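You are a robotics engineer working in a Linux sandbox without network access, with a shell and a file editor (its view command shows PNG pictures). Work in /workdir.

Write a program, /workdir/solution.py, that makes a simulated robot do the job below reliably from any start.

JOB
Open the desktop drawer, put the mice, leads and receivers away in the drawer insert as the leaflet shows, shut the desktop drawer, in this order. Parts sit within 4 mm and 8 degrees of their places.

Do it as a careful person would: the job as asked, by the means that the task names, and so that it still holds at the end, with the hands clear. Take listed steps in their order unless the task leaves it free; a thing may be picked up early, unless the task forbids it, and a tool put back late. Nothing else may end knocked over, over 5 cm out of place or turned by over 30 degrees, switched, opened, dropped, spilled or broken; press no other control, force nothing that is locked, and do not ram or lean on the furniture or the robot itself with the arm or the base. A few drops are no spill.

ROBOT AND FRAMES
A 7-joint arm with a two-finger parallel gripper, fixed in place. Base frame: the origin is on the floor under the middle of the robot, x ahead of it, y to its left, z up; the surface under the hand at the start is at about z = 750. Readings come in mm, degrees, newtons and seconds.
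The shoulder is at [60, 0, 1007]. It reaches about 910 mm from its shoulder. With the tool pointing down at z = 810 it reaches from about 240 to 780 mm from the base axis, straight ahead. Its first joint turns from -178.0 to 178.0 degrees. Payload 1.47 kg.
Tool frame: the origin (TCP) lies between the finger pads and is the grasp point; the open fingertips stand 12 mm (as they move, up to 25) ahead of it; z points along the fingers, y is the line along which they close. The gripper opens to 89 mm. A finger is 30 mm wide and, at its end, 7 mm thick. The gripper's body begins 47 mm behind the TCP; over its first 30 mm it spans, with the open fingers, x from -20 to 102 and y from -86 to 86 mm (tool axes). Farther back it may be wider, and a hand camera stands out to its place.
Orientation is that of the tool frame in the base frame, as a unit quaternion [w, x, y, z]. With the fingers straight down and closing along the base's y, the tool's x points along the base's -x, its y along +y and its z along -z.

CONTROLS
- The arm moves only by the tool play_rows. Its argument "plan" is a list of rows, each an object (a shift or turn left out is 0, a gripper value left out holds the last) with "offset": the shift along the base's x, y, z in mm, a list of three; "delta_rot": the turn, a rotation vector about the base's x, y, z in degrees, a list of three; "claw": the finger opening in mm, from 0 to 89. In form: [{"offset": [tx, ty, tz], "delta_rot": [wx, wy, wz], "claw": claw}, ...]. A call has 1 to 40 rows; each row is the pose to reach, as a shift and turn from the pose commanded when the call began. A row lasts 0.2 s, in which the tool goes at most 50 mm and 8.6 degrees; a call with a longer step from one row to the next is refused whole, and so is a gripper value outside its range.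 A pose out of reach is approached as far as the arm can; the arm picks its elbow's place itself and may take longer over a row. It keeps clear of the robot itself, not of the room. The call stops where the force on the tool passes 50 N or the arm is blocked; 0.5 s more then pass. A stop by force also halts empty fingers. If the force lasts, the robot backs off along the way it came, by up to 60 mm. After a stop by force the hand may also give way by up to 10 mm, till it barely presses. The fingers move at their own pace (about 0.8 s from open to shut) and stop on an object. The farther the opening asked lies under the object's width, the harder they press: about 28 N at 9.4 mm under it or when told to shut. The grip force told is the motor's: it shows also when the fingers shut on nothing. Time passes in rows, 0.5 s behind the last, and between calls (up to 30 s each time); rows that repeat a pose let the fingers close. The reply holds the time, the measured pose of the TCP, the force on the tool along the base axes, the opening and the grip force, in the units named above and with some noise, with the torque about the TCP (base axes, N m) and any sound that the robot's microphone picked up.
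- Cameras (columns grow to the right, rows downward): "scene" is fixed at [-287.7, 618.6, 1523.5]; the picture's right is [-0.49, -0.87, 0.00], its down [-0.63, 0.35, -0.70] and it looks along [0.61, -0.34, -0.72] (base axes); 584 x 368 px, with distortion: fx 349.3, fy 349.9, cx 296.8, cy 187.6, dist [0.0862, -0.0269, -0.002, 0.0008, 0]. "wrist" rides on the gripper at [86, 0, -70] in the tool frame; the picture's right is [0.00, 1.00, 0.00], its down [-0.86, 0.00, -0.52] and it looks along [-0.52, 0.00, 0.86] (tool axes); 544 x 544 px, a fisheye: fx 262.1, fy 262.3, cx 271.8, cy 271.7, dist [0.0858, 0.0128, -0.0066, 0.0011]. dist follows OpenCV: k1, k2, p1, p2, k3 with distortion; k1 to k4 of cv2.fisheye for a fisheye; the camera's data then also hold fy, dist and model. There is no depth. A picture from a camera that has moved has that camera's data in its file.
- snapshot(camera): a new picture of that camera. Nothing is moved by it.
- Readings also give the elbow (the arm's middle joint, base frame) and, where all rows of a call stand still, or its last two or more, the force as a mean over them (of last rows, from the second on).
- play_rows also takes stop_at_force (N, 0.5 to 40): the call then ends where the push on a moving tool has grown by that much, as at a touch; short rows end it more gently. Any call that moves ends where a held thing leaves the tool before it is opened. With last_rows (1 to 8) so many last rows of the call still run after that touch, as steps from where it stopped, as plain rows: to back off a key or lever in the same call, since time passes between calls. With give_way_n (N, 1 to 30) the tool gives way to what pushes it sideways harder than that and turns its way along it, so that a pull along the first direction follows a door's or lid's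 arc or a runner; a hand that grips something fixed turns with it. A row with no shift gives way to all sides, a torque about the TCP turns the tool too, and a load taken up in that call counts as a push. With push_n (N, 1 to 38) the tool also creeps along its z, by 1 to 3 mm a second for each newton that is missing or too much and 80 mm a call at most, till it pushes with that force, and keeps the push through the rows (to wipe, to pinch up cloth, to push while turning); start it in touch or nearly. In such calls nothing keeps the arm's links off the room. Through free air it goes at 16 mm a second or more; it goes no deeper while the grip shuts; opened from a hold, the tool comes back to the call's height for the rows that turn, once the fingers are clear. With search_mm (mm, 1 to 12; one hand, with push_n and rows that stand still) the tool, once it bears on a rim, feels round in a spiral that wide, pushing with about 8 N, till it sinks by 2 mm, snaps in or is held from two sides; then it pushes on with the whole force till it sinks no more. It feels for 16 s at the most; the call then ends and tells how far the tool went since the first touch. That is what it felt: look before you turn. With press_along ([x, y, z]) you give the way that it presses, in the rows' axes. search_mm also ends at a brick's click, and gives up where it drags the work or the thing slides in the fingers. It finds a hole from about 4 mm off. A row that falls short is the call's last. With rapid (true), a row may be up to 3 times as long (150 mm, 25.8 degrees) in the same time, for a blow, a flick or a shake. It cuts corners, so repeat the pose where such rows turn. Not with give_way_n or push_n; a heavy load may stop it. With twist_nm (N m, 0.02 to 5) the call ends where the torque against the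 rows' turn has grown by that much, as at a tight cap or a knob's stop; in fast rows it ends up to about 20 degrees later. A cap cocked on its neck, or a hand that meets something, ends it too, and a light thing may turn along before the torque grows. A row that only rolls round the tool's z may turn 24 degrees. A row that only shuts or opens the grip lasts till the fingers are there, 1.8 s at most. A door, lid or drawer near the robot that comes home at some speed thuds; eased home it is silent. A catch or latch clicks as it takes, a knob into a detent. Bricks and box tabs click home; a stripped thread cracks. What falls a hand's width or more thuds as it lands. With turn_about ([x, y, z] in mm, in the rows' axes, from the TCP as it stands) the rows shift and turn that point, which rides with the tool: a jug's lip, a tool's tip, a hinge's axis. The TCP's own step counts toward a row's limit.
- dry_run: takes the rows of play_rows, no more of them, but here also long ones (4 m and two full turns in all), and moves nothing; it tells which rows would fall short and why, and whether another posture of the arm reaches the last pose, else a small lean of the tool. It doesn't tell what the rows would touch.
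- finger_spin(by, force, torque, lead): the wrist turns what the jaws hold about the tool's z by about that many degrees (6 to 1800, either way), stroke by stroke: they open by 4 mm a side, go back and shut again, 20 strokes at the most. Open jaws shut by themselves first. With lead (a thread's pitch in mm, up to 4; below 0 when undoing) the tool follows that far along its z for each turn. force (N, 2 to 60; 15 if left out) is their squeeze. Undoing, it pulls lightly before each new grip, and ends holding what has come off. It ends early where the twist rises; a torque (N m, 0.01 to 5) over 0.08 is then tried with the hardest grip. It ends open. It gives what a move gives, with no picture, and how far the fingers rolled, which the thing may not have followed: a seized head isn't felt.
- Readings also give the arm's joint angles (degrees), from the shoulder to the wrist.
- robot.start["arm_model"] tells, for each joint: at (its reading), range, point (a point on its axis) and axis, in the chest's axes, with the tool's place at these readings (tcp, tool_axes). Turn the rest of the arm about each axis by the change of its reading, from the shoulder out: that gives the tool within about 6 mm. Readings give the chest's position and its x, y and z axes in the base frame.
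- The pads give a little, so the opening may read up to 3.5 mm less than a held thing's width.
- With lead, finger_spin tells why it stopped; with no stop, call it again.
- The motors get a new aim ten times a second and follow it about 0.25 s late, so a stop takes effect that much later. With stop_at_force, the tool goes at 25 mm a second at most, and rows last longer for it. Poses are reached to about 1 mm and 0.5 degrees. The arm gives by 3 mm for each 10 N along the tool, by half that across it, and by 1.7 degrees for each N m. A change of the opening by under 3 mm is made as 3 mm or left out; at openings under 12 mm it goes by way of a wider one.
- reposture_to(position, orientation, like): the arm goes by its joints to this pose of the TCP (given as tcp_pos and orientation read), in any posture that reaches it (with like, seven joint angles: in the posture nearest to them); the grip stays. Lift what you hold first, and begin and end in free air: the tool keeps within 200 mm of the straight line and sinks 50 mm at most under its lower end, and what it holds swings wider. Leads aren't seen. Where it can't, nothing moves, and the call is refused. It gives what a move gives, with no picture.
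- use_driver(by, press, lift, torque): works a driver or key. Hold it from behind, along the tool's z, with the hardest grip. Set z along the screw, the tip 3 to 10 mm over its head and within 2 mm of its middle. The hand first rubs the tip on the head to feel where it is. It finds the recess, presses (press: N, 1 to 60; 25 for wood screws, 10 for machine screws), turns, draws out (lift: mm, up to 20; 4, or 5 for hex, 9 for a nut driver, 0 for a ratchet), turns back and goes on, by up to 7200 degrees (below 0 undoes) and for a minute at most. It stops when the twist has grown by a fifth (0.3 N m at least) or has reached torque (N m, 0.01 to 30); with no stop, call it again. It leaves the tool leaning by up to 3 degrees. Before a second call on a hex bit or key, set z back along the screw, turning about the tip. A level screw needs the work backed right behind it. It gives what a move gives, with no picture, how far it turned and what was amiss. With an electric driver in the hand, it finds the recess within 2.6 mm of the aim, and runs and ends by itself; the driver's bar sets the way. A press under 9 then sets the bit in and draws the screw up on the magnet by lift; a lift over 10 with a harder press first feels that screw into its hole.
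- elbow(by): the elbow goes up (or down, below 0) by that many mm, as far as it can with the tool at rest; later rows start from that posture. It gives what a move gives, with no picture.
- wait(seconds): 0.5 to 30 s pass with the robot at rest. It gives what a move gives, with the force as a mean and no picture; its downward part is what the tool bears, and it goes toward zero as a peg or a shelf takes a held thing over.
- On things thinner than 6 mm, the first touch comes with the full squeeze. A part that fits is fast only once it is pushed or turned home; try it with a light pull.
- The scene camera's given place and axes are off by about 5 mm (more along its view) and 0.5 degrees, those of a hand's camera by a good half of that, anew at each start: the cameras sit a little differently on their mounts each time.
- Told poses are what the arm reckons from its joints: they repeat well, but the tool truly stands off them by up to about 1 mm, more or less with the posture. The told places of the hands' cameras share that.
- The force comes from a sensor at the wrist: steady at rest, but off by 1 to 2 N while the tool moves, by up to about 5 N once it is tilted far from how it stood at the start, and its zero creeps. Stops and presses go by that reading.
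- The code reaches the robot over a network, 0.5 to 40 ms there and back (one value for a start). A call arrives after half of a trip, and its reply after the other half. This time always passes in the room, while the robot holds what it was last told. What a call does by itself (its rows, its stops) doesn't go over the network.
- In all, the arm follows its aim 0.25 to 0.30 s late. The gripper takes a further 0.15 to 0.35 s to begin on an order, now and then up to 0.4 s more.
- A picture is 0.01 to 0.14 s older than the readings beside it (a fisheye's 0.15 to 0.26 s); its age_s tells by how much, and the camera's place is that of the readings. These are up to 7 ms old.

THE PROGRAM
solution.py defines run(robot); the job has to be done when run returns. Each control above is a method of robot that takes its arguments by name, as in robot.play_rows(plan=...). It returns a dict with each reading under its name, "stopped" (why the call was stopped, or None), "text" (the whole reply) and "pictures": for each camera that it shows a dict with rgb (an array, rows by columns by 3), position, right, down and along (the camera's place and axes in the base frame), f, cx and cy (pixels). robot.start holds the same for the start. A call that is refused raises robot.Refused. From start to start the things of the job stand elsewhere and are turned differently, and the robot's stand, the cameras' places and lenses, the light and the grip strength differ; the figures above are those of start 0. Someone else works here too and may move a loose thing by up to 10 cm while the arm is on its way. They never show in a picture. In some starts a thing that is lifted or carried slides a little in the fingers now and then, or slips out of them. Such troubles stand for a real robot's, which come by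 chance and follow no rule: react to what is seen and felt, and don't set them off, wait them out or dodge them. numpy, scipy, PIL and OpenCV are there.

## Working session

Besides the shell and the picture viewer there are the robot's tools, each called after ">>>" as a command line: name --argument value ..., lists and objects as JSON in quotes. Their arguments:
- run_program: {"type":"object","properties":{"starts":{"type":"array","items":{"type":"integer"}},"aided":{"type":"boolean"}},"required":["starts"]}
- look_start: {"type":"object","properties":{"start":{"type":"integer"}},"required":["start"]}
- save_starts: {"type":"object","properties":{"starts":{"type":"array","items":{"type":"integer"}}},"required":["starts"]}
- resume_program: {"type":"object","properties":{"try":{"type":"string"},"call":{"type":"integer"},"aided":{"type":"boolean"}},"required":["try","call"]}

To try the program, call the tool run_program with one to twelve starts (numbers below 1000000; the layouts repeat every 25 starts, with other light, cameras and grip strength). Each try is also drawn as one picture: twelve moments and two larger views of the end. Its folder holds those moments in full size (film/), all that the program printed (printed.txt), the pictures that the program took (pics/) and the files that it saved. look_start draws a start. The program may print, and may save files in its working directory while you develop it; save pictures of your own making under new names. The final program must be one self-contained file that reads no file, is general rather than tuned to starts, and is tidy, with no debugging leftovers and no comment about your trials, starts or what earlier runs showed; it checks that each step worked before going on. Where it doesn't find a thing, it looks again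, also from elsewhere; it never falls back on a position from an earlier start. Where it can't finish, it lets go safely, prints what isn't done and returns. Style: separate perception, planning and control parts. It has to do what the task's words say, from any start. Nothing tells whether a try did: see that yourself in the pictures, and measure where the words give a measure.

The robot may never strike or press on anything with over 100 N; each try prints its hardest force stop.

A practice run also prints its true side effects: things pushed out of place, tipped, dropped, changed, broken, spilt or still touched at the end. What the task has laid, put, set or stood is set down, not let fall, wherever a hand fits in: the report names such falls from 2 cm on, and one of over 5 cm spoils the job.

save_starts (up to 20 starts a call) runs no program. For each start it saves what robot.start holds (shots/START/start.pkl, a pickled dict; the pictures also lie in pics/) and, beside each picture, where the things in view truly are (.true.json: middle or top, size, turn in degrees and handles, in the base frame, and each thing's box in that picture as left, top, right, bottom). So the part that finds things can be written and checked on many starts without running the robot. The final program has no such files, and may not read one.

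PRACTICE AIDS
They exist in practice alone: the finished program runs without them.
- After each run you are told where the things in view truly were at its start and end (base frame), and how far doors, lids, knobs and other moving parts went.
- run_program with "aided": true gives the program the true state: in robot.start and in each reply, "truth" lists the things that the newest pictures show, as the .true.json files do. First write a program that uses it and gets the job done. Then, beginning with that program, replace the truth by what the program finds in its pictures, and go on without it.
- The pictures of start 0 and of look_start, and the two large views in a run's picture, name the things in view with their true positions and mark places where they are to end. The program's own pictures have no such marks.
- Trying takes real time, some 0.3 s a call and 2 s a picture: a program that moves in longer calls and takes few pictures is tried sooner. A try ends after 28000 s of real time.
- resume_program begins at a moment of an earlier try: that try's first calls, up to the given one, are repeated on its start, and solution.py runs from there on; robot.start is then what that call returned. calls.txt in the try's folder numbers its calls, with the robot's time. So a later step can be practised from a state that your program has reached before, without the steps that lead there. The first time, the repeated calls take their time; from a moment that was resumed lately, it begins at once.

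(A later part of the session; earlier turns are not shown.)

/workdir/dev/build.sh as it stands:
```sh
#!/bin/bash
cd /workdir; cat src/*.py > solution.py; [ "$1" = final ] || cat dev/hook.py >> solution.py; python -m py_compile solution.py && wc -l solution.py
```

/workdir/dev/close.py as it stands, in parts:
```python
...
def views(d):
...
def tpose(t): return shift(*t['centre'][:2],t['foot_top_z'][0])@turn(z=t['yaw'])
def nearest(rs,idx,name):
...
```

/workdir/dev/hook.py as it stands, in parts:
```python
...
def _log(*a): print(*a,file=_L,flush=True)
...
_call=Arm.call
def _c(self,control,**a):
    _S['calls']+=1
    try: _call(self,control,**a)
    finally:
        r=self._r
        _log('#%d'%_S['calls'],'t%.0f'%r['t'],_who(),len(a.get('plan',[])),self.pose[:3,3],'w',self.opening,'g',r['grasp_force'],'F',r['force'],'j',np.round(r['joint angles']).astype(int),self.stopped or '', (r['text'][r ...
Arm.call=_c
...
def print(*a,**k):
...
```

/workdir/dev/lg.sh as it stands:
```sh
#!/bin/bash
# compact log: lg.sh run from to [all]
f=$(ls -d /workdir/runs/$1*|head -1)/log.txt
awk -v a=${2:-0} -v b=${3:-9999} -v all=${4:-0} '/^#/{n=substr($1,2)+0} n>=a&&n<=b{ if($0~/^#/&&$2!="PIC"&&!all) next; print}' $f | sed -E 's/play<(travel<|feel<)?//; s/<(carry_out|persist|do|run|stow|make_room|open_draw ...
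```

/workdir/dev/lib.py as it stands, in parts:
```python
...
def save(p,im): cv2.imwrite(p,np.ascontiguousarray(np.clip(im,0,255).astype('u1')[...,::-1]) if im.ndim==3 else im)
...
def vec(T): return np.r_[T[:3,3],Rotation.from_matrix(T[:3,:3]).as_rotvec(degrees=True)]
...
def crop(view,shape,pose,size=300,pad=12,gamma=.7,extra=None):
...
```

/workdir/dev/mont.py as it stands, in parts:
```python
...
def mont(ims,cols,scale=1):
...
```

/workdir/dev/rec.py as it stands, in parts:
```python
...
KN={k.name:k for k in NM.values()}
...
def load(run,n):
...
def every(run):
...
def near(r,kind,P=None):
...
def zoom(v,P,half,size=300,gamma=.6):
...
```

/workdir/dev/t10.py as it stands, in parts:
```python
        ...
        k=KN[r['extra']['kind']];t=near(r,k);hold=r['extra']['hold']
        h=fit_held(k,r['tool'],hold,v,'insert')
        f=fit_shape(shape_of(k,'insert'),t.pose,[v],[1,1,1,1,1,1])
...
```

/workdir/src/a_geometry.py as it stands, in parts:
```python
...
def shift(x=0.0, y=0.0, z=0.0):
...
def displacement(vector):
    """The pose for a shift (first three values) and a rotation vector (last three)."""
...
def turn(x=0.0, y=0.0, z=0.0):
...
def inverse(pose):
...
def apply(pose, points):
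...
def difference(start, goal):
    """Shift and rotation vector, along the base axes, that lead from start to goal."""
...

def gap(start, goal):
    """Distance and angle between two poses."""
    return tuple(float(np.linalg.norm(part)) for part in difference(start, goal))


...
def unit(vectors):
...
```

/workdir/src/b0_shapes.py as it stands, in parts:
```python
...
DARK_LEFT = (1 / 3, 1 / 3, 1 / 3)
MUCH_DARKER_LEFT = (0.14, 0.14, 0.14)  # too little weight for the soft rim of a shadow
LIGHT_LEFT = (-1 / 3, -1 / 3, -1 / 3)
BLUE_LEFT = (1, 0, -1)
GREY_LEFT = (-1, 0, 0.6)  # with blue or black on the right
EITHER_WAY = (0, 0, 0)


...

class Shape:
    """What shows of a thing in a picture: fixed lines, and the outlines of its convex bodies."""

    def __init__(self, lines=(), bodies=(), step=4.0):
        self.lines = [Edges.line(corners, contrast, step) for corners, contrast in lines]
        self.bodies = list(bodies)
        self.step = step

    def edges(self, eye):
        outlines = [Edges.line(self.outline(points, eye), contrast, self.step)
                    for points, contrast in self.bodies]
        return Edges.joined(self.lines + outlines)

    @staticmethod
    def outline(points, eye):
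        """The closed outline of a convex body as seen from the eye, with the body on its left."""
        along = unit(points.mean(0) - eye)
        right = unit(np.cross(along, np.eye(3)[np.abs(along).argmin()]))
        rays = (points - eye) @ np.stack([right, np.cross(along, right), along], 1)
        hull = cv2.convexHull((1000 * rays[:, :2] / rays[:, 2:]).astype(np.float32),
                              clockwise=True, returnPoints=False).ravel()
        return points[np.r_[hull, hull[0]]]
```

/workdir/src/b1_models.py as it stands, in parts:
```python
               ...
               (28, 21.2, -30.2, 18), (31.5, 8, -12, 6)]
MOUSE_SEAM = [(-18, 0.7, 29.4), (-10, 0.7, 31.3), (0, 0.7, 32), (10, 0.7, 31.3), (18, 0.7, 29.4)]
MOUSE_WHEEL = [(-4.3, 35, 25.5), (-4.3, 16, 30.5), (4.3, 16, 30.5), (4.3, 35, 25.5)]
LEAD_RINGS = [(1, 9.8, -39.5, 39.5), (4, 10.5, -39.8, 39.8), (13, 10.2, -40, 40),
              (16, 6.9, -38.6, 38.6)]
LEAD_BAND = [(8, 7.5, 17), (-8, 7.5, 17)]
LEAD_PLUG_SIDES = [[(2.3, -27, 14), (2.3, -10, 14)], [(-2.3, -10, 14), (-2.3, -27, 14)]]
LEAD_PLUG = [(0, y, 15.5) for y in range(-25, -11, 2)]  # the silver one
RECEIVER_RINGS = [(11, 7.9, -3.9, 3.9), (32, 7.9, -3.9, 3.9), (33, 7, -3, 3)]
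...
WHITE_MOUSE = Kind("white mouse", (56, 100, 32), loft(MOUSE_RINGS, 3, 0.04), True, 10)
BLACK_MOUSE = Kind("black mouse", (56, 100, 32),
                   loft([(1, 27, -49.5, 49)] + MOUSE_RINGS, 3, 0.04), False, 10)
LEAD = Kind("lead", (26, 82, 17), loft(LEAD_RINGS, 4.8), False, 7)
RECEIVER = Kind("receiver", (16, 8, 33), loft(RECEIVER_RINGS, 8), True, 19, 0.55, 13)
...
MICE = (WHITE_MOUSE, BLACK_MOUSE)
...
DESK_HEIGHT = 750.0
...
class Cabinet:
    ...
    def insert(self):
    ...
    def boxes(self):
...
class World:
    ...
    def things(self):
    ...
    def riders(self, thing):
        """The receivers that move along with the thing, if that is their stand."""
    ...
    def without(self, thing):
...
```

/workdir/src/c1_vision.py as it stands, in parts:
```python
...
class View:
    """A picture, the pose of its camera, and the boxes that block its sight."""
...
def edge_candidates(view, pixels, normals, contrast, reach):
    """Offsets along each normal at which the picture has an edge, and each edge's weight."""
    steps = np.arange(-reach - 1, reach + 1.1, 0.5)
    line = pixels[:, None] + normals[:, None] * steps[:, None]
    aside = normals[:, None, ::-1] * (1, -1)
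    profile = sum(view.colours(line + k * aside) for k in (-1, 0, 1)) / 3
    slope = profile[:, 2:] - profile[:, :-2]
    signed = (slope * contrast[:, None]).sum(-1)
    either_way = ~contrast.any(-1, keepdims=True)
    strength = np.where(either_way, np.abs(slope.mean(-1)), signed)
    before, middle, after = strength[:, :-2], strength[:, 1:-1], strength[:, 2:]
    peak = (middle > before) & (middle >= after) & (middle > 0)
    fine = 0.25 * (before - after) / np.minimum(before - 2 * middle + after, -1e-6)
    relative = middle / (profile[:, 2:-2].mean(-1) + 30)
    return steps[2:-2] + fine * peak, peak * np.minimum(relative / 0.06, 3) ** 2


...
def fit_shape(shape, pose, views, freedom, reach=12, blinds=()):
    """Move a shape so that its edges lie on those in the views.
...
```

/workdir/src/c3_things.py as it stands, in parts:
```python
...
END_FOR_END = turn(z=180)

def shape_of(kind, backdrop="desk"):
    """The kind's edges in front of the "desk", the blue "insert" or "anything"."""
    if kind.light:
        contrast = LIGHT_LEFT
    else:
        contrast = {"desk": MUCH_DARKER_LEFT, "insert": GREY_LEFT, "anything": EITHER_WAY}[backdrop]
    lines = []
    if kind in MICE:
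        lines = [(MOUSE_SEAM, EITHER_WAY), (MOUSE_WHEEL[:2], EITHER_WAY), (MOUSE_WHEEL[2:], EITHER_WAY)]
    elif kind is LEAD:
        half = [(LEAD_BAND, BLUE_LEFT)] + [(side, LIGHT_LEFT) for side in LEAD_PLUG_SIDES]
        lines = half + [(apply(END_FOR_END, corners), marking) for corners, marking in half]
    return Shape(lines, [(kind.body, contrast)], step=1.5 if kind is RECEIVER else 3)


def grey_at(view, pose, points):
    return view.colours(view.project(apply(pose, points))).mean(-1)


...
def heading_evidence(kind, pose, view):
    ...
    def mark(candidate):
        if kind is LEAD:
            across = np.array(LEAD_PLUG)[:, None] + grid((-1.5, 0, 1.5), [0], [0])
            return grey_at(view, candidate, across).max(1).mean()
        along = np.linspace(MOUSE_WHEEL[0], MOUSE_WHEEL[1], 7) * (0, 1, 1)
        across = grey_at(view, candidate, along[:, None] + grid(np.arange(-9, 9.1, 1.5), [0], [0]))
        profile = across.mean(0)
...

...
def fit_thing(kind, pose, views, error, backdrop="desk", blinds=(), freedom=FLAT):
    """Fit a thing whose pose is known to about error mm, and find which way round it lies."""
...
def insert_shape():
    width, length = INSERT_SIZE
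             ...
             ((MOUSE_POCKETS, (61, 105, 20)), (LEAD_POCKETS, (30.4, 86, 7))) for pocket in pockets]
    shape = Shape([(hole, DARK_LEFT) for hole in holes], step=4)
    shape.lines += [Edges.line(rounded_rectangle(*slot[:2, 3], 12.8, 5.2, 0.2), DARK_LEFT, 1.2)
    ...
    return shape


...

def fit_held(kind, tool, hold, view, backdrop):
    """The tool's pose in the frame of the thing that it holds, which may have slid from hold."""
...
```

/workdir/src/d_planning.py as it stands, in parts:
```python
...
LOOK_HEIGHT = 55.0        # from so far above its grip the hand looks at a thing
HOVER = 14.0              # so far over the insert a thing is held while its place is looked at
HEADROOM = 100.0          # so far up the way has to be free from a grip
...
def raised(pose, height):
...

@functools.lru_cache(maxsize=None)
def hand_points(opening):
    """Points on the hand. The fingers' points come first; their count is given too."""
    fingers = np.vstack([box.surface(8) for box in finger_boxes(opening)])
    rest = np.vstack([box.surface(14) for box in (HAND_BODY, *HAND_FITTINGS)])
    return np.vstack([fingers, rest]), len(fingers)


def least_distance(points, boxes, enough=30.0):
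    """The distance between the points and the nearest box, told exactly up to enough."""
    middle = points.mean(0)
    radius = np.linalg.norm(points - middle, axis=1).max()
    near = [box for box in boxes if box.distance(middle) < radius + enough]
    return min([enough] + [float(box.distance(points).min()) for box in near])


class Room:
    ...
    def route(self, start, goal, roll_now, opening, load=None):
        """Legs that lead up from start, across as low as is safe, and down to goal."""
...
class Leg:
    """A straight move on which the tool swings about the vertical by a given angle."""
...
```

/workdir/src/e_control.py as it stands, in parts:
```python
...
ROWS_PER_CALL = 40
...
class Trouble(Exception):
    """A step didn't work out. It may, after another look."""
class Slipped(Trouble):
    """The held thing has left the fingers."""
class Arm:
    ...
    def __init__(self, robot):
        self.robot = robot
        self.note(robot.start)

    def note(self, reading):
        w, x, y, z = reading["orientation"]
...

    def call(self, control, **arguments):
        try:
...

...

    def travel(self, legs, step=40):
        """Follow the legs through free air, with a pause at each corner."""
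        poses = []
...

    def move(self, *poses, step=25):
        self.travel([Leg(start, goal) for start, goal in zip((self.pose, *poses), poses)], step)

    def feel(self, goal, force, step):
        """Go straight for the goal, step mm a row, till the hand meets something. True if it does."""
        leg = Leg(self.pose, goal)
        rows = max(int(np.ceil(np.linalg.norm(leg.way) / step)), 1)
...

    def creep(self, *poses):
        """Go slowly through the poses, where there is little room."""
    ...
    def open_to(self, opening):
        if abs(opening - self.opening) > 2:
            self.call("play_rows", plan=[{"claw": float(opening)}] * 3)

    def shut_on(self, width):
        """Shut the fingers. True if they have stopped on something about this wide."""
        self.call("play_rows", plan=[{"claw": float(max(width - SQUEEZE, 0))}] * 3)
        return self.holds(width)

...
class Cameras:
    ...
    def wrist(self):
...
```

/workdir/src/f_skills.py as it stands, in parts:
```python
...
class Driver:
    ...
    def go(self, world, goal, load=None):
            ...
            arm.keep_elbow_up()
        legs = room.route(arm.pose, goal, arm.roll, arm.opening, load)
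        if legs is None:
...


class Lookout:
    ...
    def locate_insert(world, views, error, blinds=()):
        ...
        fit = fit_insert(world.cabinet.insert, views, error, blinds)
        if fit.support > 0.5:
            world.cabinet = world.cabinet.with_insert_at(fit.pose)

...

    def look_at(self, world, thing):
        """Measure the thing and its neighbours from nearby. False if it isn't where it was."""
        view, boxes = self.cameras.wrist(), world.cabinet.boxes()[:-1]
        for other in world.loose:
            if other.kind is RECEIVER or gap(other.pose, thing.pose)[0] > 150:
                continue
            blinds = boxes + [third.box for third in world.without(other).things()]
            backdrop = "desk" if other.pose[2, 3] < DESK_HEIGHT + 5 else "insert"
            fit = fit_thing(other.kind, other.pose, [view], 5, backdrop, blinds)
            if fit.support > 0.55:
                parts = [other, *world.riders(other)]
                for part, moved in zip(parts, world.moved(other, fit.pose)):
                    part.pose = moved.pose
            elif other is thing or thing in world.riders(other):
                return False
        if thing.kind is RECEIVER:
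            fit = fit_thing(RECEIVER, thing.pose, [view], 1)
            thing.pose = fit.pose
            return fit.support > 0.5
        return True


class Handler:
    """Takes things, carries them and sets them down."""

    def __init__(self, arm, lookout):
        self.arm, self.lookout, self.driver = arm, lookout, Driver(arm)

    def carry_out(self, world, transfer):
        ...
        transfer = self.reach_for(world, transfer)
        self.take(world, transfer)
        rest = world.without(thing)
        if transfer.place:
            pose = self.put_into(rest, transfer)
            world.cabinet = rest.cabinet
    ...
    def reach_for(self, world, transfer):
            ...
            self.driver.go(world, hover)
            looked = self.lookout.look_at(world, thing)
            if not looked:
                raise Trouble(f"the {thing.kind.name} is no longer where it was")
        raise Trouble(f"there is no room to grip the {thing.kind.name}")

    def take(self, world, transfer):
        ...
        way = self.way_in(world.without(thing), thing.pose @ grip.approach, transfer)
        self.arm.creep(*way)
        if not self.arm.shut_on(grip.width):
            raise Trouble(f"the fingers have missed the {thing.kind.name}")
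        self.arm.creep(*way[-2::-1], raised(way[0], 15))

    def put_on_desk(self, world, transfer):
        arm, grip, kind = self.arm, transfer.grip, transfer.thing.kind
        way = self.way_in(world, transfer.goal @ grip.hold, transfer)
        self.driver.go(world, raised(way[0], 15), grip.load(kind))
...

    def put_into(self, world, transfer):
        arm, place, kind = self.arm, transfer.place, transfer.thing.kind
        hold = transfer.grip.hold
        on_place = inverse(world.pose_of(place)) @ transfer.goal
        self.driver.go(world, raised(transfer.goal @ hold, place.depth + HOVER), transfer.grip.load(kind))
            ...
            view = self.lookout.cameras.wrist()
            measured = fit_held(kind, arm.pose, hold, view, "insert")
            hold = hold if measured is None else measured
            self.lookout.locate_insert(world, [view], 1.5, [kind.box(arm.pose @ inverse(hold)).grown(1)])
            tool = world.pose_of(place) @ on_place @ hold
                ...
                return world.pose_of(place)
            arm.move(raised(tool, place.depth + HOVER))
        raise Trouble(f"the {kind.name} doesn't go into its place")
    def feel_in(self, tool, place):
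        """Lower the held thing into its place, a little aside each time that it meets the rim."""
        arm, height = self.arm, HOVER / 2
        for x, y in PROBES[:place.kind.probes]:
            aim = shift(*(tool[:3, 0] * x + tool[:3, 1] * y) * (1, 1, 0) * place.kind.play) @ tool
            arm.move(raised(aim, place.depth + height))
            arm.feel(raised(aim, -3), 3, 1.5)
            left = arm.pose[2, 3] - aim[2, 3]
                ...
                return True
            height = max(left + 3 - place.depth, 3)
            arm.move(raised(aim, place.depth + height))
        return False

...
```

```bash
cd /workdir; python - <<'EOF'
import sys; sys.path.insert(0,'dev')
from rec import *
ims=[]
for n in (43,44,47,45):
    r=load('012_start0',n);t=near(r,RECEIVER);print(r['who'])
    ims.append(zoom(r['view'],t.pose[:3,3]+[0,0,8],32,380,.6))
save('v/a.png',mont(ims,4))
EOF
grep -m1 "force on the tool" runs/012_start0/calls.txt | cut -c1-600; dev/lg.sh 012_start0 85 105 1 | sed -E 's/ j \[[^]]*\]//'; dev/lg.sh 012_start0 155 186 1 | sed -E 's/ j \[[^]]*\]//' | grep -v -E "open_to|reach_for"
```

```text
wrist<look_at<reach_for<carry_out<stow<persist
wrist<put_into<carry_out<stow<persist<do
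wrist<put_into<carry_out<stow<persist<do
wrist<carry_out<stow<persist<do<run
#85 t208 move<let_go<put_into 6 [401.9 420.6 856.2] w 66.4 g 0.0 F [-0.3, -0.2, -0.3] 
#86 PIC 18 wrist
 fit white mouse 0.93 seen 1.00 change [0.1 0.3 -0.1] err [0.2 0.7 0. 0. 0. 0.1]
== TRANSFER black mouse [519.4 -164. -69.4] -> [126. -76.9 0. ] place az90 lean10 cost 2.1
#87 t210 open_to<reach_for 3 [401.9 420.7 856.1] w 70.4 g 0.1 F [-0.1, -0.2, -0.2] 
#88 t216 go<reach_for 28 [738.1 -32.2 839.2] w 70.4 g 0.2 F [0.1, -0.3, -0.3] 
#89 PIC 19 look_at<reach_for
 fit black mouse 0.63 seen 1.00 change [-1.6 -3.1 0. ] err [-0.1 -0.3 -0. 0. 0. 0.8]
#90 t218 move<reach_for 5 [737.1 -29. 838.8] w 70.4 g 0.0 F [0.0, -0.1, -0.4] 
#91 t221 creep<take 11 [736.4 -29.2 784.1] w 70.4 g 0.1 F [0.1, -0.4, 0.2] 
#92 t222 shut_on<take 3 [736.4 -29.3 784.1] w 56.1 g 27.7 F [-0.1, -0.6, 0.1] 
#93 t223 creep<take 3 [735.5 -29.1 798.9] w 56.1 g 27.7 F [0.0, -0.2, -0.9] 
#94 t225 go<put_into 24 [735.2 -28.8 883.3] w 43.6 g 0.1 F [0.2, -0.3, -0.2] stopped in row 5: the held thing left the tool; the commanded pose is
** Looking again, as the thing slipped out of the fingers.
#95 t227 open_to<free_hand 3 [735.4 -28.8 883.7] w 53.7 g 0.0 F [0.1, 0.0, -0.2] 
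#96 t228 move<free_hand 6 [735.3 -28.4 938.5] w 53.7 g 0.0 F [0.0, -0.5, -0.2] 
#97 t233 go<views_from<check_drawer<survey 19 [482.7 271.8 939.8] w 53.7 g 0.0 F [-0.2, -0.2, -0.1] 
#98 t234 open_to<views_from<check_drawer<survey 3 [482.7 271.8 939.8] w 88.4 g 0.1 F [-0.3, -0.1, -0.1] 
#99 PIC 20 views_from<check_drawer<survey
#100 t237 go<views_from<check_drawer<survey 10 [312.1 441.8 940.1] w 88.4 g 0.0 F [-0.4, 0.0, -0.1] 
#101 PIC 21 views_from<check_drawer<survey
 fit_insert 0.91 seen 0.68 change [1.4 0.6 0. 0. 0. -0.1]
 fit white mouse 0.87 seen 1.00 change [0.5 0.2 0.1] err [0.1 -0.3 0. 0. 0. 0.2]
 fit white mouse 0.92 seen 1.00 change [-1.2 -0.6 0.2] err [0.3 0.4 0. 0. 0. 0.2]
 fit black mouse 0.20 seen 1.00 change [3.8 -0.9 -176.7] err [296. 77.3 18. 0. 0. 67.4]
 fit black mouse 0.22 seen 1.00 change [0.6 0.1 -4.5] err [261.6 4.2 18. -0. -0. -120.4]
 fit lead 0.14 seen 1.00 change [-0.2 -0.7 -0.2] err [256. 107.2 21. -0. -0. -107.1]
 fit lead 0.17 seen 1.00 change [-1.7 -0.6 -175.4] err [96.2 175.2 21. -0. -0. -175.3]
 fit receiver 0.26 seen 1.00 change [1.1 -6.3 -1.2] err [22.2 167.1 7.5 0. 0. -9.1]
 fit receiver 0.21 seen 1.00 change [1.3 -6.2 1.4] err [414.6 112.5 7.5 0. 0. -6.5]
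 find_things ['white mouse[348. 483.]', 'white mouse[403. 426.]']
#102 t242 keep_elbow_up<go<views_from<survey 0 [312.4 441.7 940.3] w 88.4 g 0.1 F [-0.3, -0.1, -0.2] 
#103 t245 go<views_from<survey 15 [143.8 553.6 1038.9] w 88.4 g 0.1 F [-0.1, -0.1, 0.0] 
#104 PIC 22 views_from<survey
#105 t246 keep_elbow_up<go<views_from<survey 0 [144.1 553.4 1038.9] w 88.4 g 0.1 F [-0.2, -0.4, -0.2] 
#155 t370 move<let_go<put_into 6 [462.5 361. 857.3] w 66.4 g 0.0 F [-0.3, -0.1, -0.4] 
#156 PIC 36 wrist
 fit black mouse 0.78 seen 1.00 change [-0. 0.5 -0.2] err [0.1 -0. 0. 0. 0. 0. ]
== TRANSFER lead [100.3 -230.4 0. ] -> [-198. -55.7 -0. ] place az90 lean10 cost 3.4
 fit lead 0.81 seen 1.00 change [-0.4 -1.4 0.2] err [-0.5 -1.1 0.5 0. 0. 0.7]
 fit lead 0.77 seen 1.00 change [0.1 -0.3 -0.2] err [0.4 0.5 0.5 0. 0. 0. ]
#161 t381 creep<take 12 [395.5 211.4 784.6] w 39.6 g 0.1 F [-0.4, -0.1, -0.2] 
#162 t383 shut_on<take 3 [395.4 211.4 784.6] w 26.0 g 27.7 F [-0.3, -0.1, -0.1] 
#163 t384 creep<take 3 [395.3 210.9 799. ] w 26.0 g 28.6 F [-0.6, -0.1, -0.6] 
#164 t389 go<put_into 23 [307.3 545.2 825. ] w 26.0 g 28.0 F [-0.4, -0.3, -0.4] 
#165 PIC 38 put_into
 fit_held lead change [-0.1 0.5 -3.7 -1.3 0.4 0.2] prior err [0.1 0.5 3.4 0.2 0. -0. ] post err [0. 1.2 -0.3 -1.1 0.4 0.2]
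 fit_insert 0.00 seen 0.00 change [0. 0. 0. 0. 0. -0.]
#166 t391 move<feel_in<put_into 5 [306.3 545. 821.8] w 26.0 g 27.9 F [-0.3, -0.1, -0.5] 
#167 t394 feel_in<put_into 12 [305.9 544.8 811.1] w 26.0 g 27.8 F [0.0, 0.2, -0.1] TOUCH 10
#169 t397 move<let_go<put_into 6 [305.7 544.5 866.1] w 36.1 g 0.0 F [-0.4, 0.1, -0.3] 
#170 PIC 39 wrist
 fit lead 0.70 seen 1.00 change [-0.3 -1.6 -0.5] err [0.2 -0.4 -2. 0. 0. -0.3]
== TRANSFER lead [-19.9 -269.8 107.5] -> [198. -55.7 -0. ] place az-90 lean0 cost 3.9
 fit lead 0.75 seen 1.00 change [0.6 0.9 -0.1] err [0.1 -0.2 0.5 0. 0. 0.6]
#175 t408 creep<take 12 [285.4 272.2 781.2] w 40.0 g 0.1 F [-0.4, -0.3, -0.2] 
#176 t410 shut_on<take 3 [285.2 272.2 781.2] w 26.0 g 27.8 F [-0.3, -0.2, -0.1] 
#177 t411 creep<take 4 [285.4 272.2 797.1] w 26.0 g 28.0 F [-0.4, -0.4, -0.4] 
#178 t418 go<put_into 28 [590.9 269.3 822.8] w 26.0 g 27.8 F [-0.4, -0.4, -0.6] 
#179 PIC 41 put_into
 fit_held None
 fit_insert 0.93 seen 0.12 change [0.9 1.1 0. 0. 0. -0.3]
#180 t419 move<feel_in<put_into 5 [592.1 268.5 816.2] w 26.0 g 28.0 F [-0.7, -0.4, -0.3] 
#181 t422 feel_in<put_into 12 [592.2 270. 802.4] w 26.0 g 28.2 F [-0.3, 0.0, 0.5] TOUCH 12
#183 t426 move<let_go<put_into 6 [591.4 269.5 857.4] w 36.1 g 0.1 F [-0.4, -0.4, -0.3] 
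#184 PIC 42 wrist
 fit lead 0.67 seen 1.00 change [-0.4 0.3 0. ] err [-0.4 -1. 0. 0. 0. -0. ]
== TRANSFER receiver [-196.3 -294.8 -171.8] -> [-198. -118.6 180. ] place az-90 lean0 cost 3.7
```

View /workdir/v/a.png

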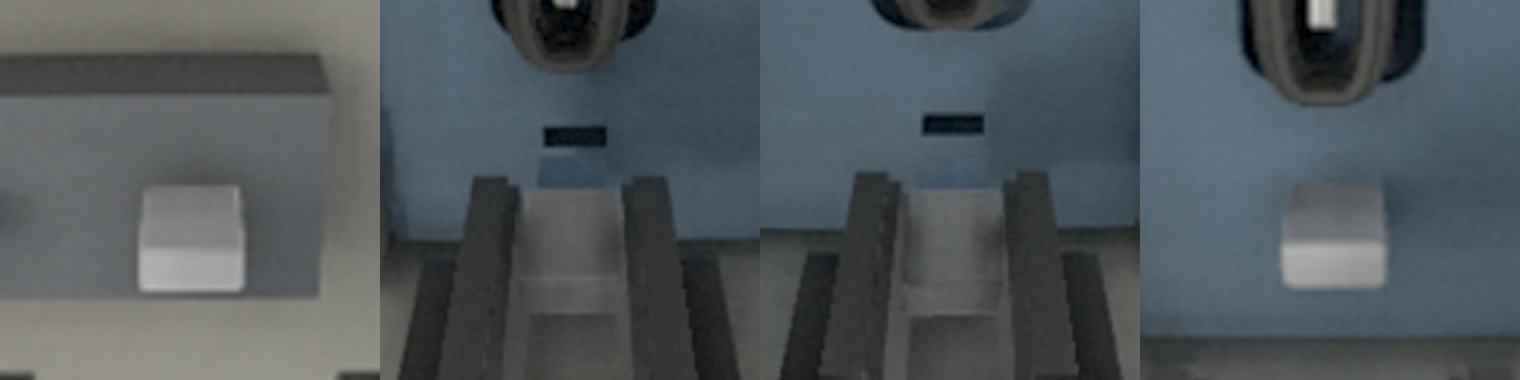

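```bash
cd /workdir; cat > dev/feat.py <<'EOF'
from rec import *
import close
def closeups(kind):
    out=[]
    for run in ('011','012_start0','012_start22','012_start7','012_start19'):
        for n,r in every(run):
            if r['who'].startswith(('wrist<look_at','wrist<carry_out')):
                t=near(r,kind)
                if t and np.linalg.norm(t.middle-r['tool'][:3,3])<110: out.append((r['view'],t.pose))
    if kind is WHITE_MOUSE:
        for d in ('runs/009_start17','runs/009_start13','runs/009_start24'):
            rs,vs=close.views(d);t=close.nearest(rs,range(16,24),'white t')
            out+=[(vs[i],close.tpose(t)) for i in range(16,24)]
    return out
def darkline(c,h=.6):
    c=np.array(c,float);t=unit(np.gradient(c,axis=0));n=np.c_[-t[:,1],t[:,0],0*t[:,0]];n=unit(n)
    return [(c-h*n,DARK_LEFT),((c+h*n)[::-1],DARK_LEFT)]
if __name__=='__main__':
    C=closeups(WHITE_MOUSE);vs=[]
    for v,p in C:
        f=fit_shape(Shape([],[(WHITE_MOUSE.body,LIGHT_LEFT)],3),p,[v],[2,2,0,0,0,2],6);vs.append(View(v.picture,inverse(f.pose)@v.pose))
    print(len(vs))
    def tune(name,lines,views=vs):
        m=np.mean([np.mean(l,0) for l,_ in lines],0);S=Shape([(np.array(l)-m,c) for l,c in lines],step=1)
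        f=fit_shape(S,shift(*m),views,[1.5,1.5,2,10,10,5],4);print(name,'%.2f'%f.support,[apply(f.pose,np.array(l)-m).round(1).tolist() for l,_ in lines][0],vec(f.pose)[:3]-m)
    for a,b in (((-6,.7,32),(6,.7,32)),((8,.7,31.5),(16,.7,30)),((16,.7,30),(22,.7,27)),((22,.7,27),(25,.7,23.5)),((0,3,31.8),(0,12,30.8)),((0,39,24),(0,46,19.5))): tune('line',darkline([a,b]))
    tune('well',[([(4.3,17,30.3),(4.3,34,25.7)],DARK_LEFT),([(-4.3,34,25.7),(-4.3,17,30.3)],DARK_LEFT)])
    tune('well rear',[([(-3.5,15.5,30.5),(0,14,30.7),(3.5,15.5,30.5)],DARK_LEFT)])
    tune('well front',[([(3.5,35.5,25),(0,37.3,24.4),(-3.5,35.5,25)],DARK_LEFT)])
EOF
python dev/feat.py
```

```text
40
line 0.82 [[-6.0, 0.2, 31.7], [6.0, 0.2, 31.7]] [ 0.    0.06 -0.44]
line 0.82 [[8.0, 0.1, 31.6], [16.0, 0.1, 30.0]] [-0.    0.   -0.07]
line 0.83 [[16.0, 0.2, 30.1], [22.1, 0.1, 27.3]] [0.01 0.03 0.04]
line 0.76 [[22.0, 0.1, 27.1], [25.4, 0.1, 24.0]] [ 0.17 -0.03  0.25]
line 0.89 [[0.6, 3.0, 31.8], [0.6, 12.0, 31.2]] [0.03 0.01 0.19]
line 0.80 [[0.6, 39.1, 24.6], [0.6, 46.4, 20.4]] [0.02 0.3  0.83]
well 0.92 [[4.3, 17.0, 30.6], [4.3, 34.3, 27.0]] [0.02 0.12 0.66]
well rear 0.94 [[-3.5, 15.4, 30.4], [-0.1, 13.9, 30.6], [3.4, 15.3, 30.3]] [-0.05 -0.16 -0.14]
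well front 0.91 [[3.5, 36.6, 24.8], [-0.1, 38.4, 24.2], [-3.5, 36.7, 25.1]] [-0.05  1.13 -0.09]
```

```bash
cd /workdir; cat > dev/ed.py <<'EOF'
def sub(p,a,b):
    p='/workdir/src/'+p; s=open(p).read(); assert s.count(a)>=1,(p,a); open(p,'w').write(s.replace(a,b,1))
def between(p,a,b,new):
    p='/workdir/src/'+p; s=open(p).read(); i=s.index(a); j=s.index(b,i) if b else len(s); open(p,'w').write(s[:i]+new+s[j:])
EOF
python - <<'EOF'
import sys; sys.path.insert(0,'dev')
from ed import *
between('b1_models.py','MOUSE_SEAM =','LEAD_RINGS','''MOUSE_SEAMS = [[(-25, 0.7, 24.3), (-22, 0.7, 27.2), (-16, 0.7, 30), (-7, 0.7, 31.6),
                (7, 0.7, 31.6), (16, 0.7, 30), (22, 0.7, 27.2), (25, 0.7, 24.3)],
               [(0, 3, 31.8), (0, 12, 31.2)], [(0, 40, 24.3), (0, 46, 20.6)]]
MOUSE_WELL = [(0, 13.9, 30.7), (3.5, 15.4, 30.5), (4.3, 17, 30.6), (4.3, 34.3, 27), (3.5, 36.6, 25.2),
              (0, 38.4, 24.4)]  # its right half
MOUSE_WHEEL = [(3, 20, 30.5), (3, 34, 28)]  # its right side
''')
between('b1_models.py','LEAD_PLUG_SIDES =','LEAD_PLUG =','''LEAD_PLUG_SIDE = [(2.3, -27, 14), (2.3, -10, 14)]
''')
sub('b0_shapes.py','''class Shape:''','''def with_mirror_image(corners, contrast):
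    """A line and its counterpart on the other side of the plane x = 0."""
    return [(corners, contrast), (np.multiply(corners, (-1, 1, 1))[::-1], contrast)]


def dark_line(corners):
    """The two edges of a thin dark line that runs straight as seen from above."""
    left = 0.6 * unit(np.cross((0, 0, 1), np.subtract(corners[-1], corners[0])))
    return [(corners - left, DARK_LEFT), ((corners + left)[::-1], DARK_LEFT)]


class Shape:''')
sub('b0_shapes.py','EITHER_WAY = (0, 0, 0)\n','')
sub('c1_vision.py','''    signed = (slope * contrast[:, None]).sum(-1)
    either_way = ~contrast.any(-1, keepdims=True)
    strength = np.where(either_way, np.abs(slope.mean(-1)), signed)
''','''    strength = (slope * contrast[:, None]).sum(-1)
''')
between('c3_things.py','def shape_of','def grey_at','''@functools.lru_cache(maxsize=None)
def shape_of(kind, backdrop):
    """The kind's edges in front of the "desk" or the blue "insert"."""
    lines = []
    if kind in MICE:
        lines = with_mirror_image(MOUSE_WELL, DARK_LEFT) + sum(map(dark_line, MOUSE_SEAMS), [])
    if kind is BLACK_MOUSE:
        lines += with_mirror_image(MOUSE_WHEEL, LIGHT_LEFT)
    if kind is LEAD:
        lines = [(LEAD_BAND, BLUE_LEFT)] + with_mirror_image(LEAD_PLUG_SIDE, LIGHT_LEFT)
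        lines += [(apply(END_FOR_END, corners), contrast) for corners, contrast in lines]
    outline = LIGHT_LEFT if kind.light else MUCH_DARKER_LEFT if backdrop == "desk" else GREY_LEFT
    return Shape(lines, [(kind.body, outline)], step=1.5 if kind is RECEIVER else 3)


''')
sub('c3_things.py','np.linspace(MOUSE_WHEEL[0], MOUSE_WHEEL[1], 7) * (0, 1, 1)','np.linspace(*MOUSE_WHEEL, 7) * (0, 1, 1)')
between('c3_things.py','def fit_held',None,'''def fit_held(kind, tool, hold, view):
    """The tool's pose in the frame of the thing that it holds, which may have slid from hold."""
    across = np.abs(hold[:3, 1])
    freedom = np.r_[np.array([0.7, 0.7, 2]) - 0.4 * across, 0.5 + across]
    expected, shape = tool @ inverse(hold), shape_of(kind, "insert")
    lengthwise = (0,) if kind is RECEIVER else (0, -7, 7, -14, 14, -21, 21)
    fits = [(fit_shape(shape, shift(z=-slide) @ expected @ shift(y=y), [view], freedom * (1 + abs(y) / 7), 8),
             0.05 * bool(y) + 0.01 * bool(slide)) for y in lengthwise for slide in (0, 5)]
    best, _ = max(fits, key=lambda entry: entry[0].support - entry[1])
    return inverse(best.pose) @ tool if best.support > 0.35 else hold
''')
sub('c3_things.py','''for hole in holes], step=4)''','''for hole in holes], step=2.5)''')
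sub('d_planning.py','HOVER = 14.0 ','HOVER = 22.0 ')
# control: aim tracking
sub('e_control.py','''        self.note(robot.start)
''','''        self.note(robot.start)
        self.aim = self.pose  # the pose last commanded, from which the next rows count
''')
between('e_control.py','    def call(self','    def travel(self','''    def call(self, control, aim=None, **arguments):
        try:
            self.note(getattr(self.robot, control)(**arguments))
        except self.robot.Refused as refusal:
            raise Trouble(f"{control} was refused: {refusal}") from refusal
        way, spin = difference(self.pose if aim is None or self.stopped else aim, self.pose)
        on_course = np.linalg.norm(way) < 2.5 and np.linalg.norm(spin) < 1.5
        self.aim = nudged(self.pose, -0.8 * way, -0.8 * spin) if on_course else self.pose
        if self.stopped and "left the tool" in self.stopped:
            raise Slipped("the thing slipped out of the fingers")

    def play(self, poses, **options):
        """Go through the poses, until a call is stopped."""
        for first in range(0, len(poses), ROWS_PER_CALL):
            batch = poses[first:first + ROWS_PER_CALL]
            moves = [difference(self.aim, pose) for pose in batch]
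            self.call("play_rows", batch[-1], **options,
                      plan=[{"offset": way.tolist(), "delta_rot": spin.tolist()} for way, spin in moves])
            if self.stopped:
                return

''')
sub('e_control.py','zip((self.pose, *poses), poses)','zip((self.aim, *poses), poses)')
sub('e_control.py','leg = Leg(self.pose, goal)','leg = Leg(self.aim, goal)')
sub('e_control.py','self.call("play_rows", plan=[{"claw": float(opening)}] * 3)','self.call("play_rows", self.aim, plan=[{"claw": float(opening)}] * 3)')
sub('e_control.py','self.call("play_rows", plan=[{"claw": float(max','self.call("play_rows", self.aim, plan=[{"claw": float(max')
sub('a_geometry.py','''def gap(start''','''def nudged(pose, way, spin):
    """The pose after a shift and a turn about its own origin, both along the base axes."""
    return shift(*pose[:3, 3] + way) @ turn(*spin) @ shift(*-pose[:3, 3]) @ pose


def gap(start''')
sub('f_skills.py','room.route(arm.pose, goal','room.route(arm.aim, goal')
sub('f_skills.py','''        self.take(world, transfer)
''','''        hold = self.take(world, transfer)
''')
sub('f_skills.py','pose = self.put_into(rest, transfer)','pose = self.put_into(rest, transfer, hold)')
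sub('f_skills.py','''        self.arm.creep(*way[-2::-1], raised(way[0], 15))
''','''        off_x, _, off_z = apply(inverse(way[-1]), self.arm.pose[:3, 3])
        self.arm.creep(*way[-2::-1], raised(way[0], 15))
        return grip.hold @ shift(off_x, 0, off_z)
''')
sub('f_skills.py','''    def put_into(self, world, transfer):
        arm, place, kind = self.arm, transfer.place, transfer.thing.kind
        hold = transfer.grip.hold
''','''    def put_into(self, world, transfer, hold):
        arm, place, kind = self.arm, transfer.place, transfer.thing.kind
''')
sub('f_skills.py','''            measured = fit_held(kind, arm.pose, hold, view, "insert")
            hold = hold if measured is None else measured
''','''            hold = fit_held(kind, arm.pose, hold, view)
''')
sub('f_skills.py','arm, height = self.arm, HOVER / 2','arm, height = self.arm, 7')
sub('f_skills.py','''            arm.move(raised(aim, place.depth + height))
            arm.feel''','''            arm.move(raised(arm.aim, max(aim[2, 3] + place.depth + height - arm.aim[2, 3], 0)),
                     raised(aim, place.depth + height))
            arm.feel''')
sub('f_skills.py','''place.depth, 3)
            arm.move(raised(aim, place.depth + height))
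''','''place.depth, 3)
''')
sub('f_skills.py','''            arm.move(raised(tool, place.depth + HOVER))''','''            arm.move(raised(arm.aim, HOVER), raised(tool, place.depth + HOVER))''')
sub('f_skills.py','if fit.support > 0.55:','if fit.support > 0.5:')
s=open('dev/hook.py').read()
s=s.replace("def _c(self,control,**a):","def _c(self,control,aim=None,**a):").replace("_call(self,control,**a)","_call(self,control,aim,**a)").replace("self.pose[:3,3],'w'","self.pose[:3,3],'' if aim is None else 'e%s'%(self.pose-aim)[:3,3],'w'")
s=s.replace("_ji=Job","""_fi=Handler.feel_in
def _f(self,tool,place):
    n=_S['calls'];r=_fi(self,tool,place);d=self.arm.pose[:3,3]-tool[:3,3]
    _log('    feel_in',place.kind.name,r,'probes',(_S['calls']-n)//2,'at',np.array([d@tool[:3,0],d@tool[:3,1],d[2]]));return r
Handler.feel_in=_f
_ji=Job""")
open('dev/hook.py','w').write(s)
EOF
sed -i "s/h=fit_held(k,r\['tool'\],hold,v,'insert')/h=fit_held(k,r['tool'],hold,v)/" dev/t10.py
python dev/t10.py 012_start0 | cut -c1-130; cat > dev/t11.py <<'EOF'
# close looks on the desk
from rec import *
from collections import defaultdict
R=defaultdict(list);rng=np.random.default_rng(0)
for run in sys.argv[1:]:
  for n,r in every(run):
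    if r['who'].startswith('wrist<look_at'):
        k=KN[r['extra']['kind']];t=near(r,k)
        if np.linalg.norm(t.middle-r['tool'][:3,3])>110: continue
        f=fit_thing(k,t.pose@displacement(rng.normal(size=6)*[1,1,0,0,0,1]*(.5 if k is RECEIVER else 2)),[r['view']],1 if k is RECEIVER else 5,'desk',r['world'].cabinet.boxes()[:-1])
        R[k.name].append([f.support,*vec(inverse(t.pose)@f.pose)[[0,1,5]]])
for k,a in R.items():
    a=np.array(a);print(k,len(a),'support',a[:,0].min().round(2),np.median(a[:,0]).round(2),'mean',a[:,1:].mean(0),'max',np.abs(a[:,1:]).max(0))
EOF
python dev/t11.py 011 012_start0 012_start22 012_start7 012_start19; python dev/t6.py | grep "(0, 14, 15)"
```

```text
012_start0 11 w- 0.23  w- 0.18  b- 0.20  b- 0.18m  l- 0.18  l- 0.22  r- 0.18m  r- 0.10m 
012_start0 12 w- 0.37  w- 0.34  b- 0.14  b- 0.19m  l- 0.21  l- 0.19  r- 0.06m  r- 0.06m 
012_start0 14 held white mouse 0.88 [ 0.3 -0.4 -0.5  0.2  0.2 -0. ]
012_start0 15 w+ 0.92m [-0.   0.4  0.3]
012_start0 17 held white mouse 0.88 [ 0.3  0.1 -0.7 -0.3  0.   0.2]
012_start0 18 w+ 0.93m [0.2 0.8 0.1]
012_start0 20 w+ 0.83m  w+ 0.93m  b- 0.18  b- 0.21  l- 0.19  l- 0.19  r- 0.17m  r- 0.11m 
012_start0 21 w+ 0.94m  w+ 0.93m  b- 0.16m  b- 0.19  l- 0.23  l- 0.19  r- 0.18m  r- 0.25m 
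012_start0 26 held black mouse 0.76 [ 0.3 -0.2 -0.6 -0.1  0.1  0.4]
012_start0 27 b+ 0.79m [0.  0.  0.4]
012_start0 29 w+ 0.83m  w+ 0.93m  b- 0.20  b+ 0.80m  l- 0.18  l- 0.22  r- 0.35m  r- 0.08m 
012_start0 30 w+ 0.94m  w+ 0.94m  b- 0.16m  b+ 0.57m  l- 0.27  l- 0.19  r- 0.22m  r- 0.26m 
012_start0 35 held black mouse 0.75 [ 0.   0.3 -0.5  0.3  0.1  0.5]
012_start0 36 b+ 0.79m [ 0.1 -0.   0.1]
012_start0 38 held lead 0.55 [ 0.1  1.1 -0.1 -0.9  0.1  0.2]
012_start0 39 l+ 0.70m [ 0.2 -0.4 -0.3]
012_start0 41 held lead 0.45 [ 0.8 -0.1 -0.1  3.4  0.9 -0.3]
012_start0 42 l+ 0.67m [-0.4 -1.  -0. ]
012_start0 44 held receiver 0.82 [  0.2  -1.8  -0.8   0.2   2.3 179.9]
012_start0 45 r+ 0.69m [ 0.6 -0.4 -0.7]
012_start0 47 held receiver 0.63 [   0.5   -1.8   -0.9    0.1   -0.5 -179.8]
012_start0 48 r+ 0.76m [-0.3 -0.5 -0.5]
012_start0 49 w+ 0.83m  w+ 0.92m  b+ 0.69m  b+ 0.80m  l+ 0.68m  l+ 0.73m  r+ 0.67m  r+ 0.87m 
012_start0 50 w+ 0.93m  w+ 0.93m  b+ 0.58m  b+ 0.56m  l+ 0.71m  l+ 0.69m  r+ 0.74m  r+ 0.90m 
white mouse 7 support 0.91 0.92 mean [ 0.29 -0.14 -0.23] max [1.08 1.29 0.45]
lead 15 support 0.29 0.76 mean [ 0.57 -0.26  0.68] max [ 12.82   6.92 179.89]
black mouse 24 support 0.18 0.57 mean [-0.37 -0.44 -0.74] max [1.82 2.67 7.71]
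receiver 2 support 0.93 0.93 mean [ 0.14 -1.12 -0.07] max [0.26 1.47 0.21]
17 (0, 14, 15) w(-0.3 1.1 -0) w(-0.3 1.6 0) b(0.3 -0.6 0) b(0.2 1.8 -1) l(-0.3 0.0 0) r(0.2 -0.1 0) l(0.1 -0.4 -0) MISS receiver r(0.7 0.3 0) 13.3
13 (0, 14, 15) w(0.9 -1.7 1) w(0.3 -1.1 0) b(-0.1 2.0 1) b(-0.2 0.8 1) l(0.8 0.2 2) r(1.6 -1.1 0) l(0.6 -0.3 1) r(2.3 -1.1 0) r(1.0 2.4 0) 7.2
24 (0, 14, 15) w(-0.4 0.5 0) w(1.0 0.2 0) b(-0.8 -0.0 1) b(-0.7 -0.5 0) l(-0.3 0.9 0) r(0.6 1.9 0) l(-0.3 1.0 -0) r(0.1 1.9 0) r(-1.5 0.1 0) 7.7
22 (0, 14, 15) w(-0.5 0.9 -0) w(1.6 -0.5 0) b(0.0 -1.3 -1) b(-0.6 1.9 0) l(-0.1 -0.4 0) r(-1.0 -0.1 -0) l(0.8 -1.1 0) r(-1.0 0.6 -0) r(-0.4 -0.5 -0) 12.7
```

```bash
cd /workdir; python - <<'EOF'
import sys; sys.path.insert(0,'dev')
from rec import *
ims=[]
for run in '011 012_start0 012_start22 012_start7 012_start19'.split():
  for n,r in every(run):
    if r['who'].startswith('wrist<look_at'):
        k=KN[r['extra']['kind']];t=near(r,k)
        if np.linalg.norm(t.middle-r['tool'][:3,3])>110 or k not in(LEAD,BLACK_MOUSE): continue
        f=fit_thing(k,t.pose,[r['view']],5,'desk',r['world'].cabinet.boxes()[:-1])
        print(run[-2:],n,k.name[0],'%.2f'%f.support,vec(inverse(t.pose)@f.pose)[[0,1,5]].round(1),'%.0f'%t.pose[2,3],end=' | ')
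        if f.support<.52 and t.pose[2,3]<755 and len(ims)<4 and (not ims or last!=run): ims.append(crop(r['view'],shape_of(k,'desk'),f.pose,380,25,.6));last=run
save('v/a.png',mont(ims,4))
EOF
```

```text
11 7 l 0.83 [0.9 1.2 0.1] 750 | 11 11 l 0.83 [-0.4  0.8  0.2] 750 | 11 23 b 0.67 [ 0.2 -0.1  0.5] 750 | 11 26 b 0.64 [-0.2  0.4 -0.3] 750 | 11 29 l 0.77 [ 0.2 -0.4  0. ] 750 | 11 37 l 0.76 [-0.   0.   0.6] 750 | 11 45 l 0.61 [  5.    0.2 179.7] 770 | 11 51 l 0.62 [  5.   -0.2 179.8] 770 | 11 57 l 0.58 [   5.1    0.1 -179.9] 770 | 11 63 l 0.61 [ 5.1 -0.  -0.2] 770 | t0 7 l 0.80 [0.4 0.6 0.1] 750 | t0 19 b 0.68 [ 0.  -0.   0.6] 750 | t0 25 b 0.65 [ 0.3 -0.   0.4] 750 | t0 28 b 0.18 [-1.8 -2.8 -7.7] 750 | t0 34 b 0.67 [-0.3  0.4  0.2] 750 | t0 37 l 0.77 [0.3 0.3 0. ] 750 | t0 40 l 0.75 [0.1 0.1 0.6] 750 | 22 6 l 0.78 [0.8 0.8 0.5] 750 | 22 7 b 0.55 [-0.5  0.8 -1. ] 750 | 22 11 b 0.57 [-0.3  0.4 -1. ] 750 | 22 15 b 0.56 [-0.4  0.5 -0.7] 750 | 22 19 b 0.56 [-0.4  0.3 -0.8] 750 | 22 23 b 0.56 [-0.4  0.5 -0.8] 750 | 22 27 b 0.55 [-0.2  0.4 -1.1] 750 | t7 7 l 0.71 [-0.5 -0.   0.3] 750 | t7 8 b 0.56 [-0.4 -1.  -0.9] 750 | t7 12 b 0.55 [-0.5 -1.2 -0.9] 750 | t7 16 b 0.56 [-0.4 -1.2 -0.9] 750 | t7 20 b 0.56 [-0.4 -1.5 -0.8] 750 | t7 24 b 0.56 [ 0.  -1.3 -0.9] 750 | t7 28 b 0.57 [-0.3 -1.3 -0.8] 750 | 19 6 l 0.23 [-13.6  -3.5   8. ] 750 | 19 10 l 0.78 [-0.7 -0.4  0.1] 750 | 19 11 b 0.58 [-1.3  0.5 -0.2] 750 | 19 15 b 0.60 [-1.5  0.2  0.2] 750 | 19 16 b 0.61 [-0.1 -1.2 -0.3] 750 | 19 20 b 0.63 [-0.2 -1.5 -0.3] 750 | 19 24 b 0.60 [-0.1 -1.  -0.2] 750 | 19 28 b 0.61 [ 0.1 -1.1  0. ] 750 | 
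```

View /workdir/v/a.png

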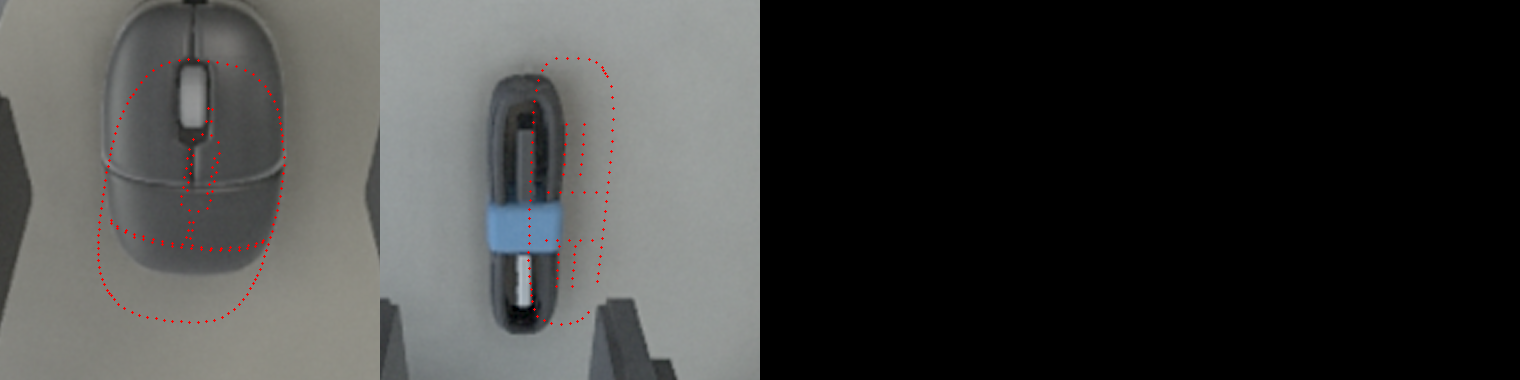

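```bash
cd /workdir; python - <<'EOF'
import sys; sys.path.insert(0,'dev')
from ed import *
between('f_skills.py','    def look_at','class Handler','''    def look_at(self, world, thing):
        """Measure the thing and its neighbours from nearby."""
        view = self.cameras.wrist()
        for other in world.loose:
            if other is not thing and other.kind is not RECEIVER and gap(other.pose, thing.pose)[0] < 150:
                self.measure(world, other, view, 5)
        self.confirm(world, thing, view, 5)

    def confirm(self, world, thing, view, error):
        if not self.measure(world, thing, view, 1 if thing.kind is RECEIVER else error):
            raise Trouble(f"the {thing.kind.name} is no longer where it was")

    @staticmethod
    def measure(world, thing, view, error):
        """Correct the thing's pose from the view. False if it doesn't show there."""
        blinds = world.cabinet.boxes()[:-1] + [other.box for other in world.without(thing).things()]
        backdrop = "desk" if thing.pose[2, 3] < DESK_HEIGHT + 5 else "insert"
        fit = fit_thing(thing.kind, thing.pose, [view], error, backdrop, blinds)
        if fit.support < 0.4 or fit.seen < 0.3:
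            return False
        for part, moved in zip([thing, *world.riders(thing)], world.moved(thing, fit.pose)):
            part.pose = moved.pose
        return True


''')
sub('f_skills.py','''            looked = self.lookout.look_at(world, thing)
            if not looked:
                raise Trouble(f"the {thing.kind.name} is no longer where it was")
''','''            self.lookout.look_at(world, thing)
            looked = True
''')
sub('f_skills.py','''        self.arm.creep(*way)
        if not self.arm.shut_on(grip.width):
            raise Trouble(f"the fingers have missed the {thing.kind.name}")
        off_x, _, off_z = apply(inverse(way[-1]), self.arm.pose[:3, 3])
''','''        self.arm.creep(*way)
        self.lookout.confirm(world, thing, self.lookout.cameras.wrist(), 2)
        off_x, _, off_z = apply(inverse(thing.pose @ grip.approach), self.arm.pose[:3, 3])
        if np.any(np.greater(gap(self.arm.pose, thing.pose @ grip.approach), (5, 8))):
            raise Trouble(f"the {thing.kind.name} has moved")
        if not self.arm.shut_on(grip.width):
            raise Trouble(f"the fingers have missed the {thing.kind.name}")
''')
EOF
dev/build.sh
```

```text
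1790 solution.py
```

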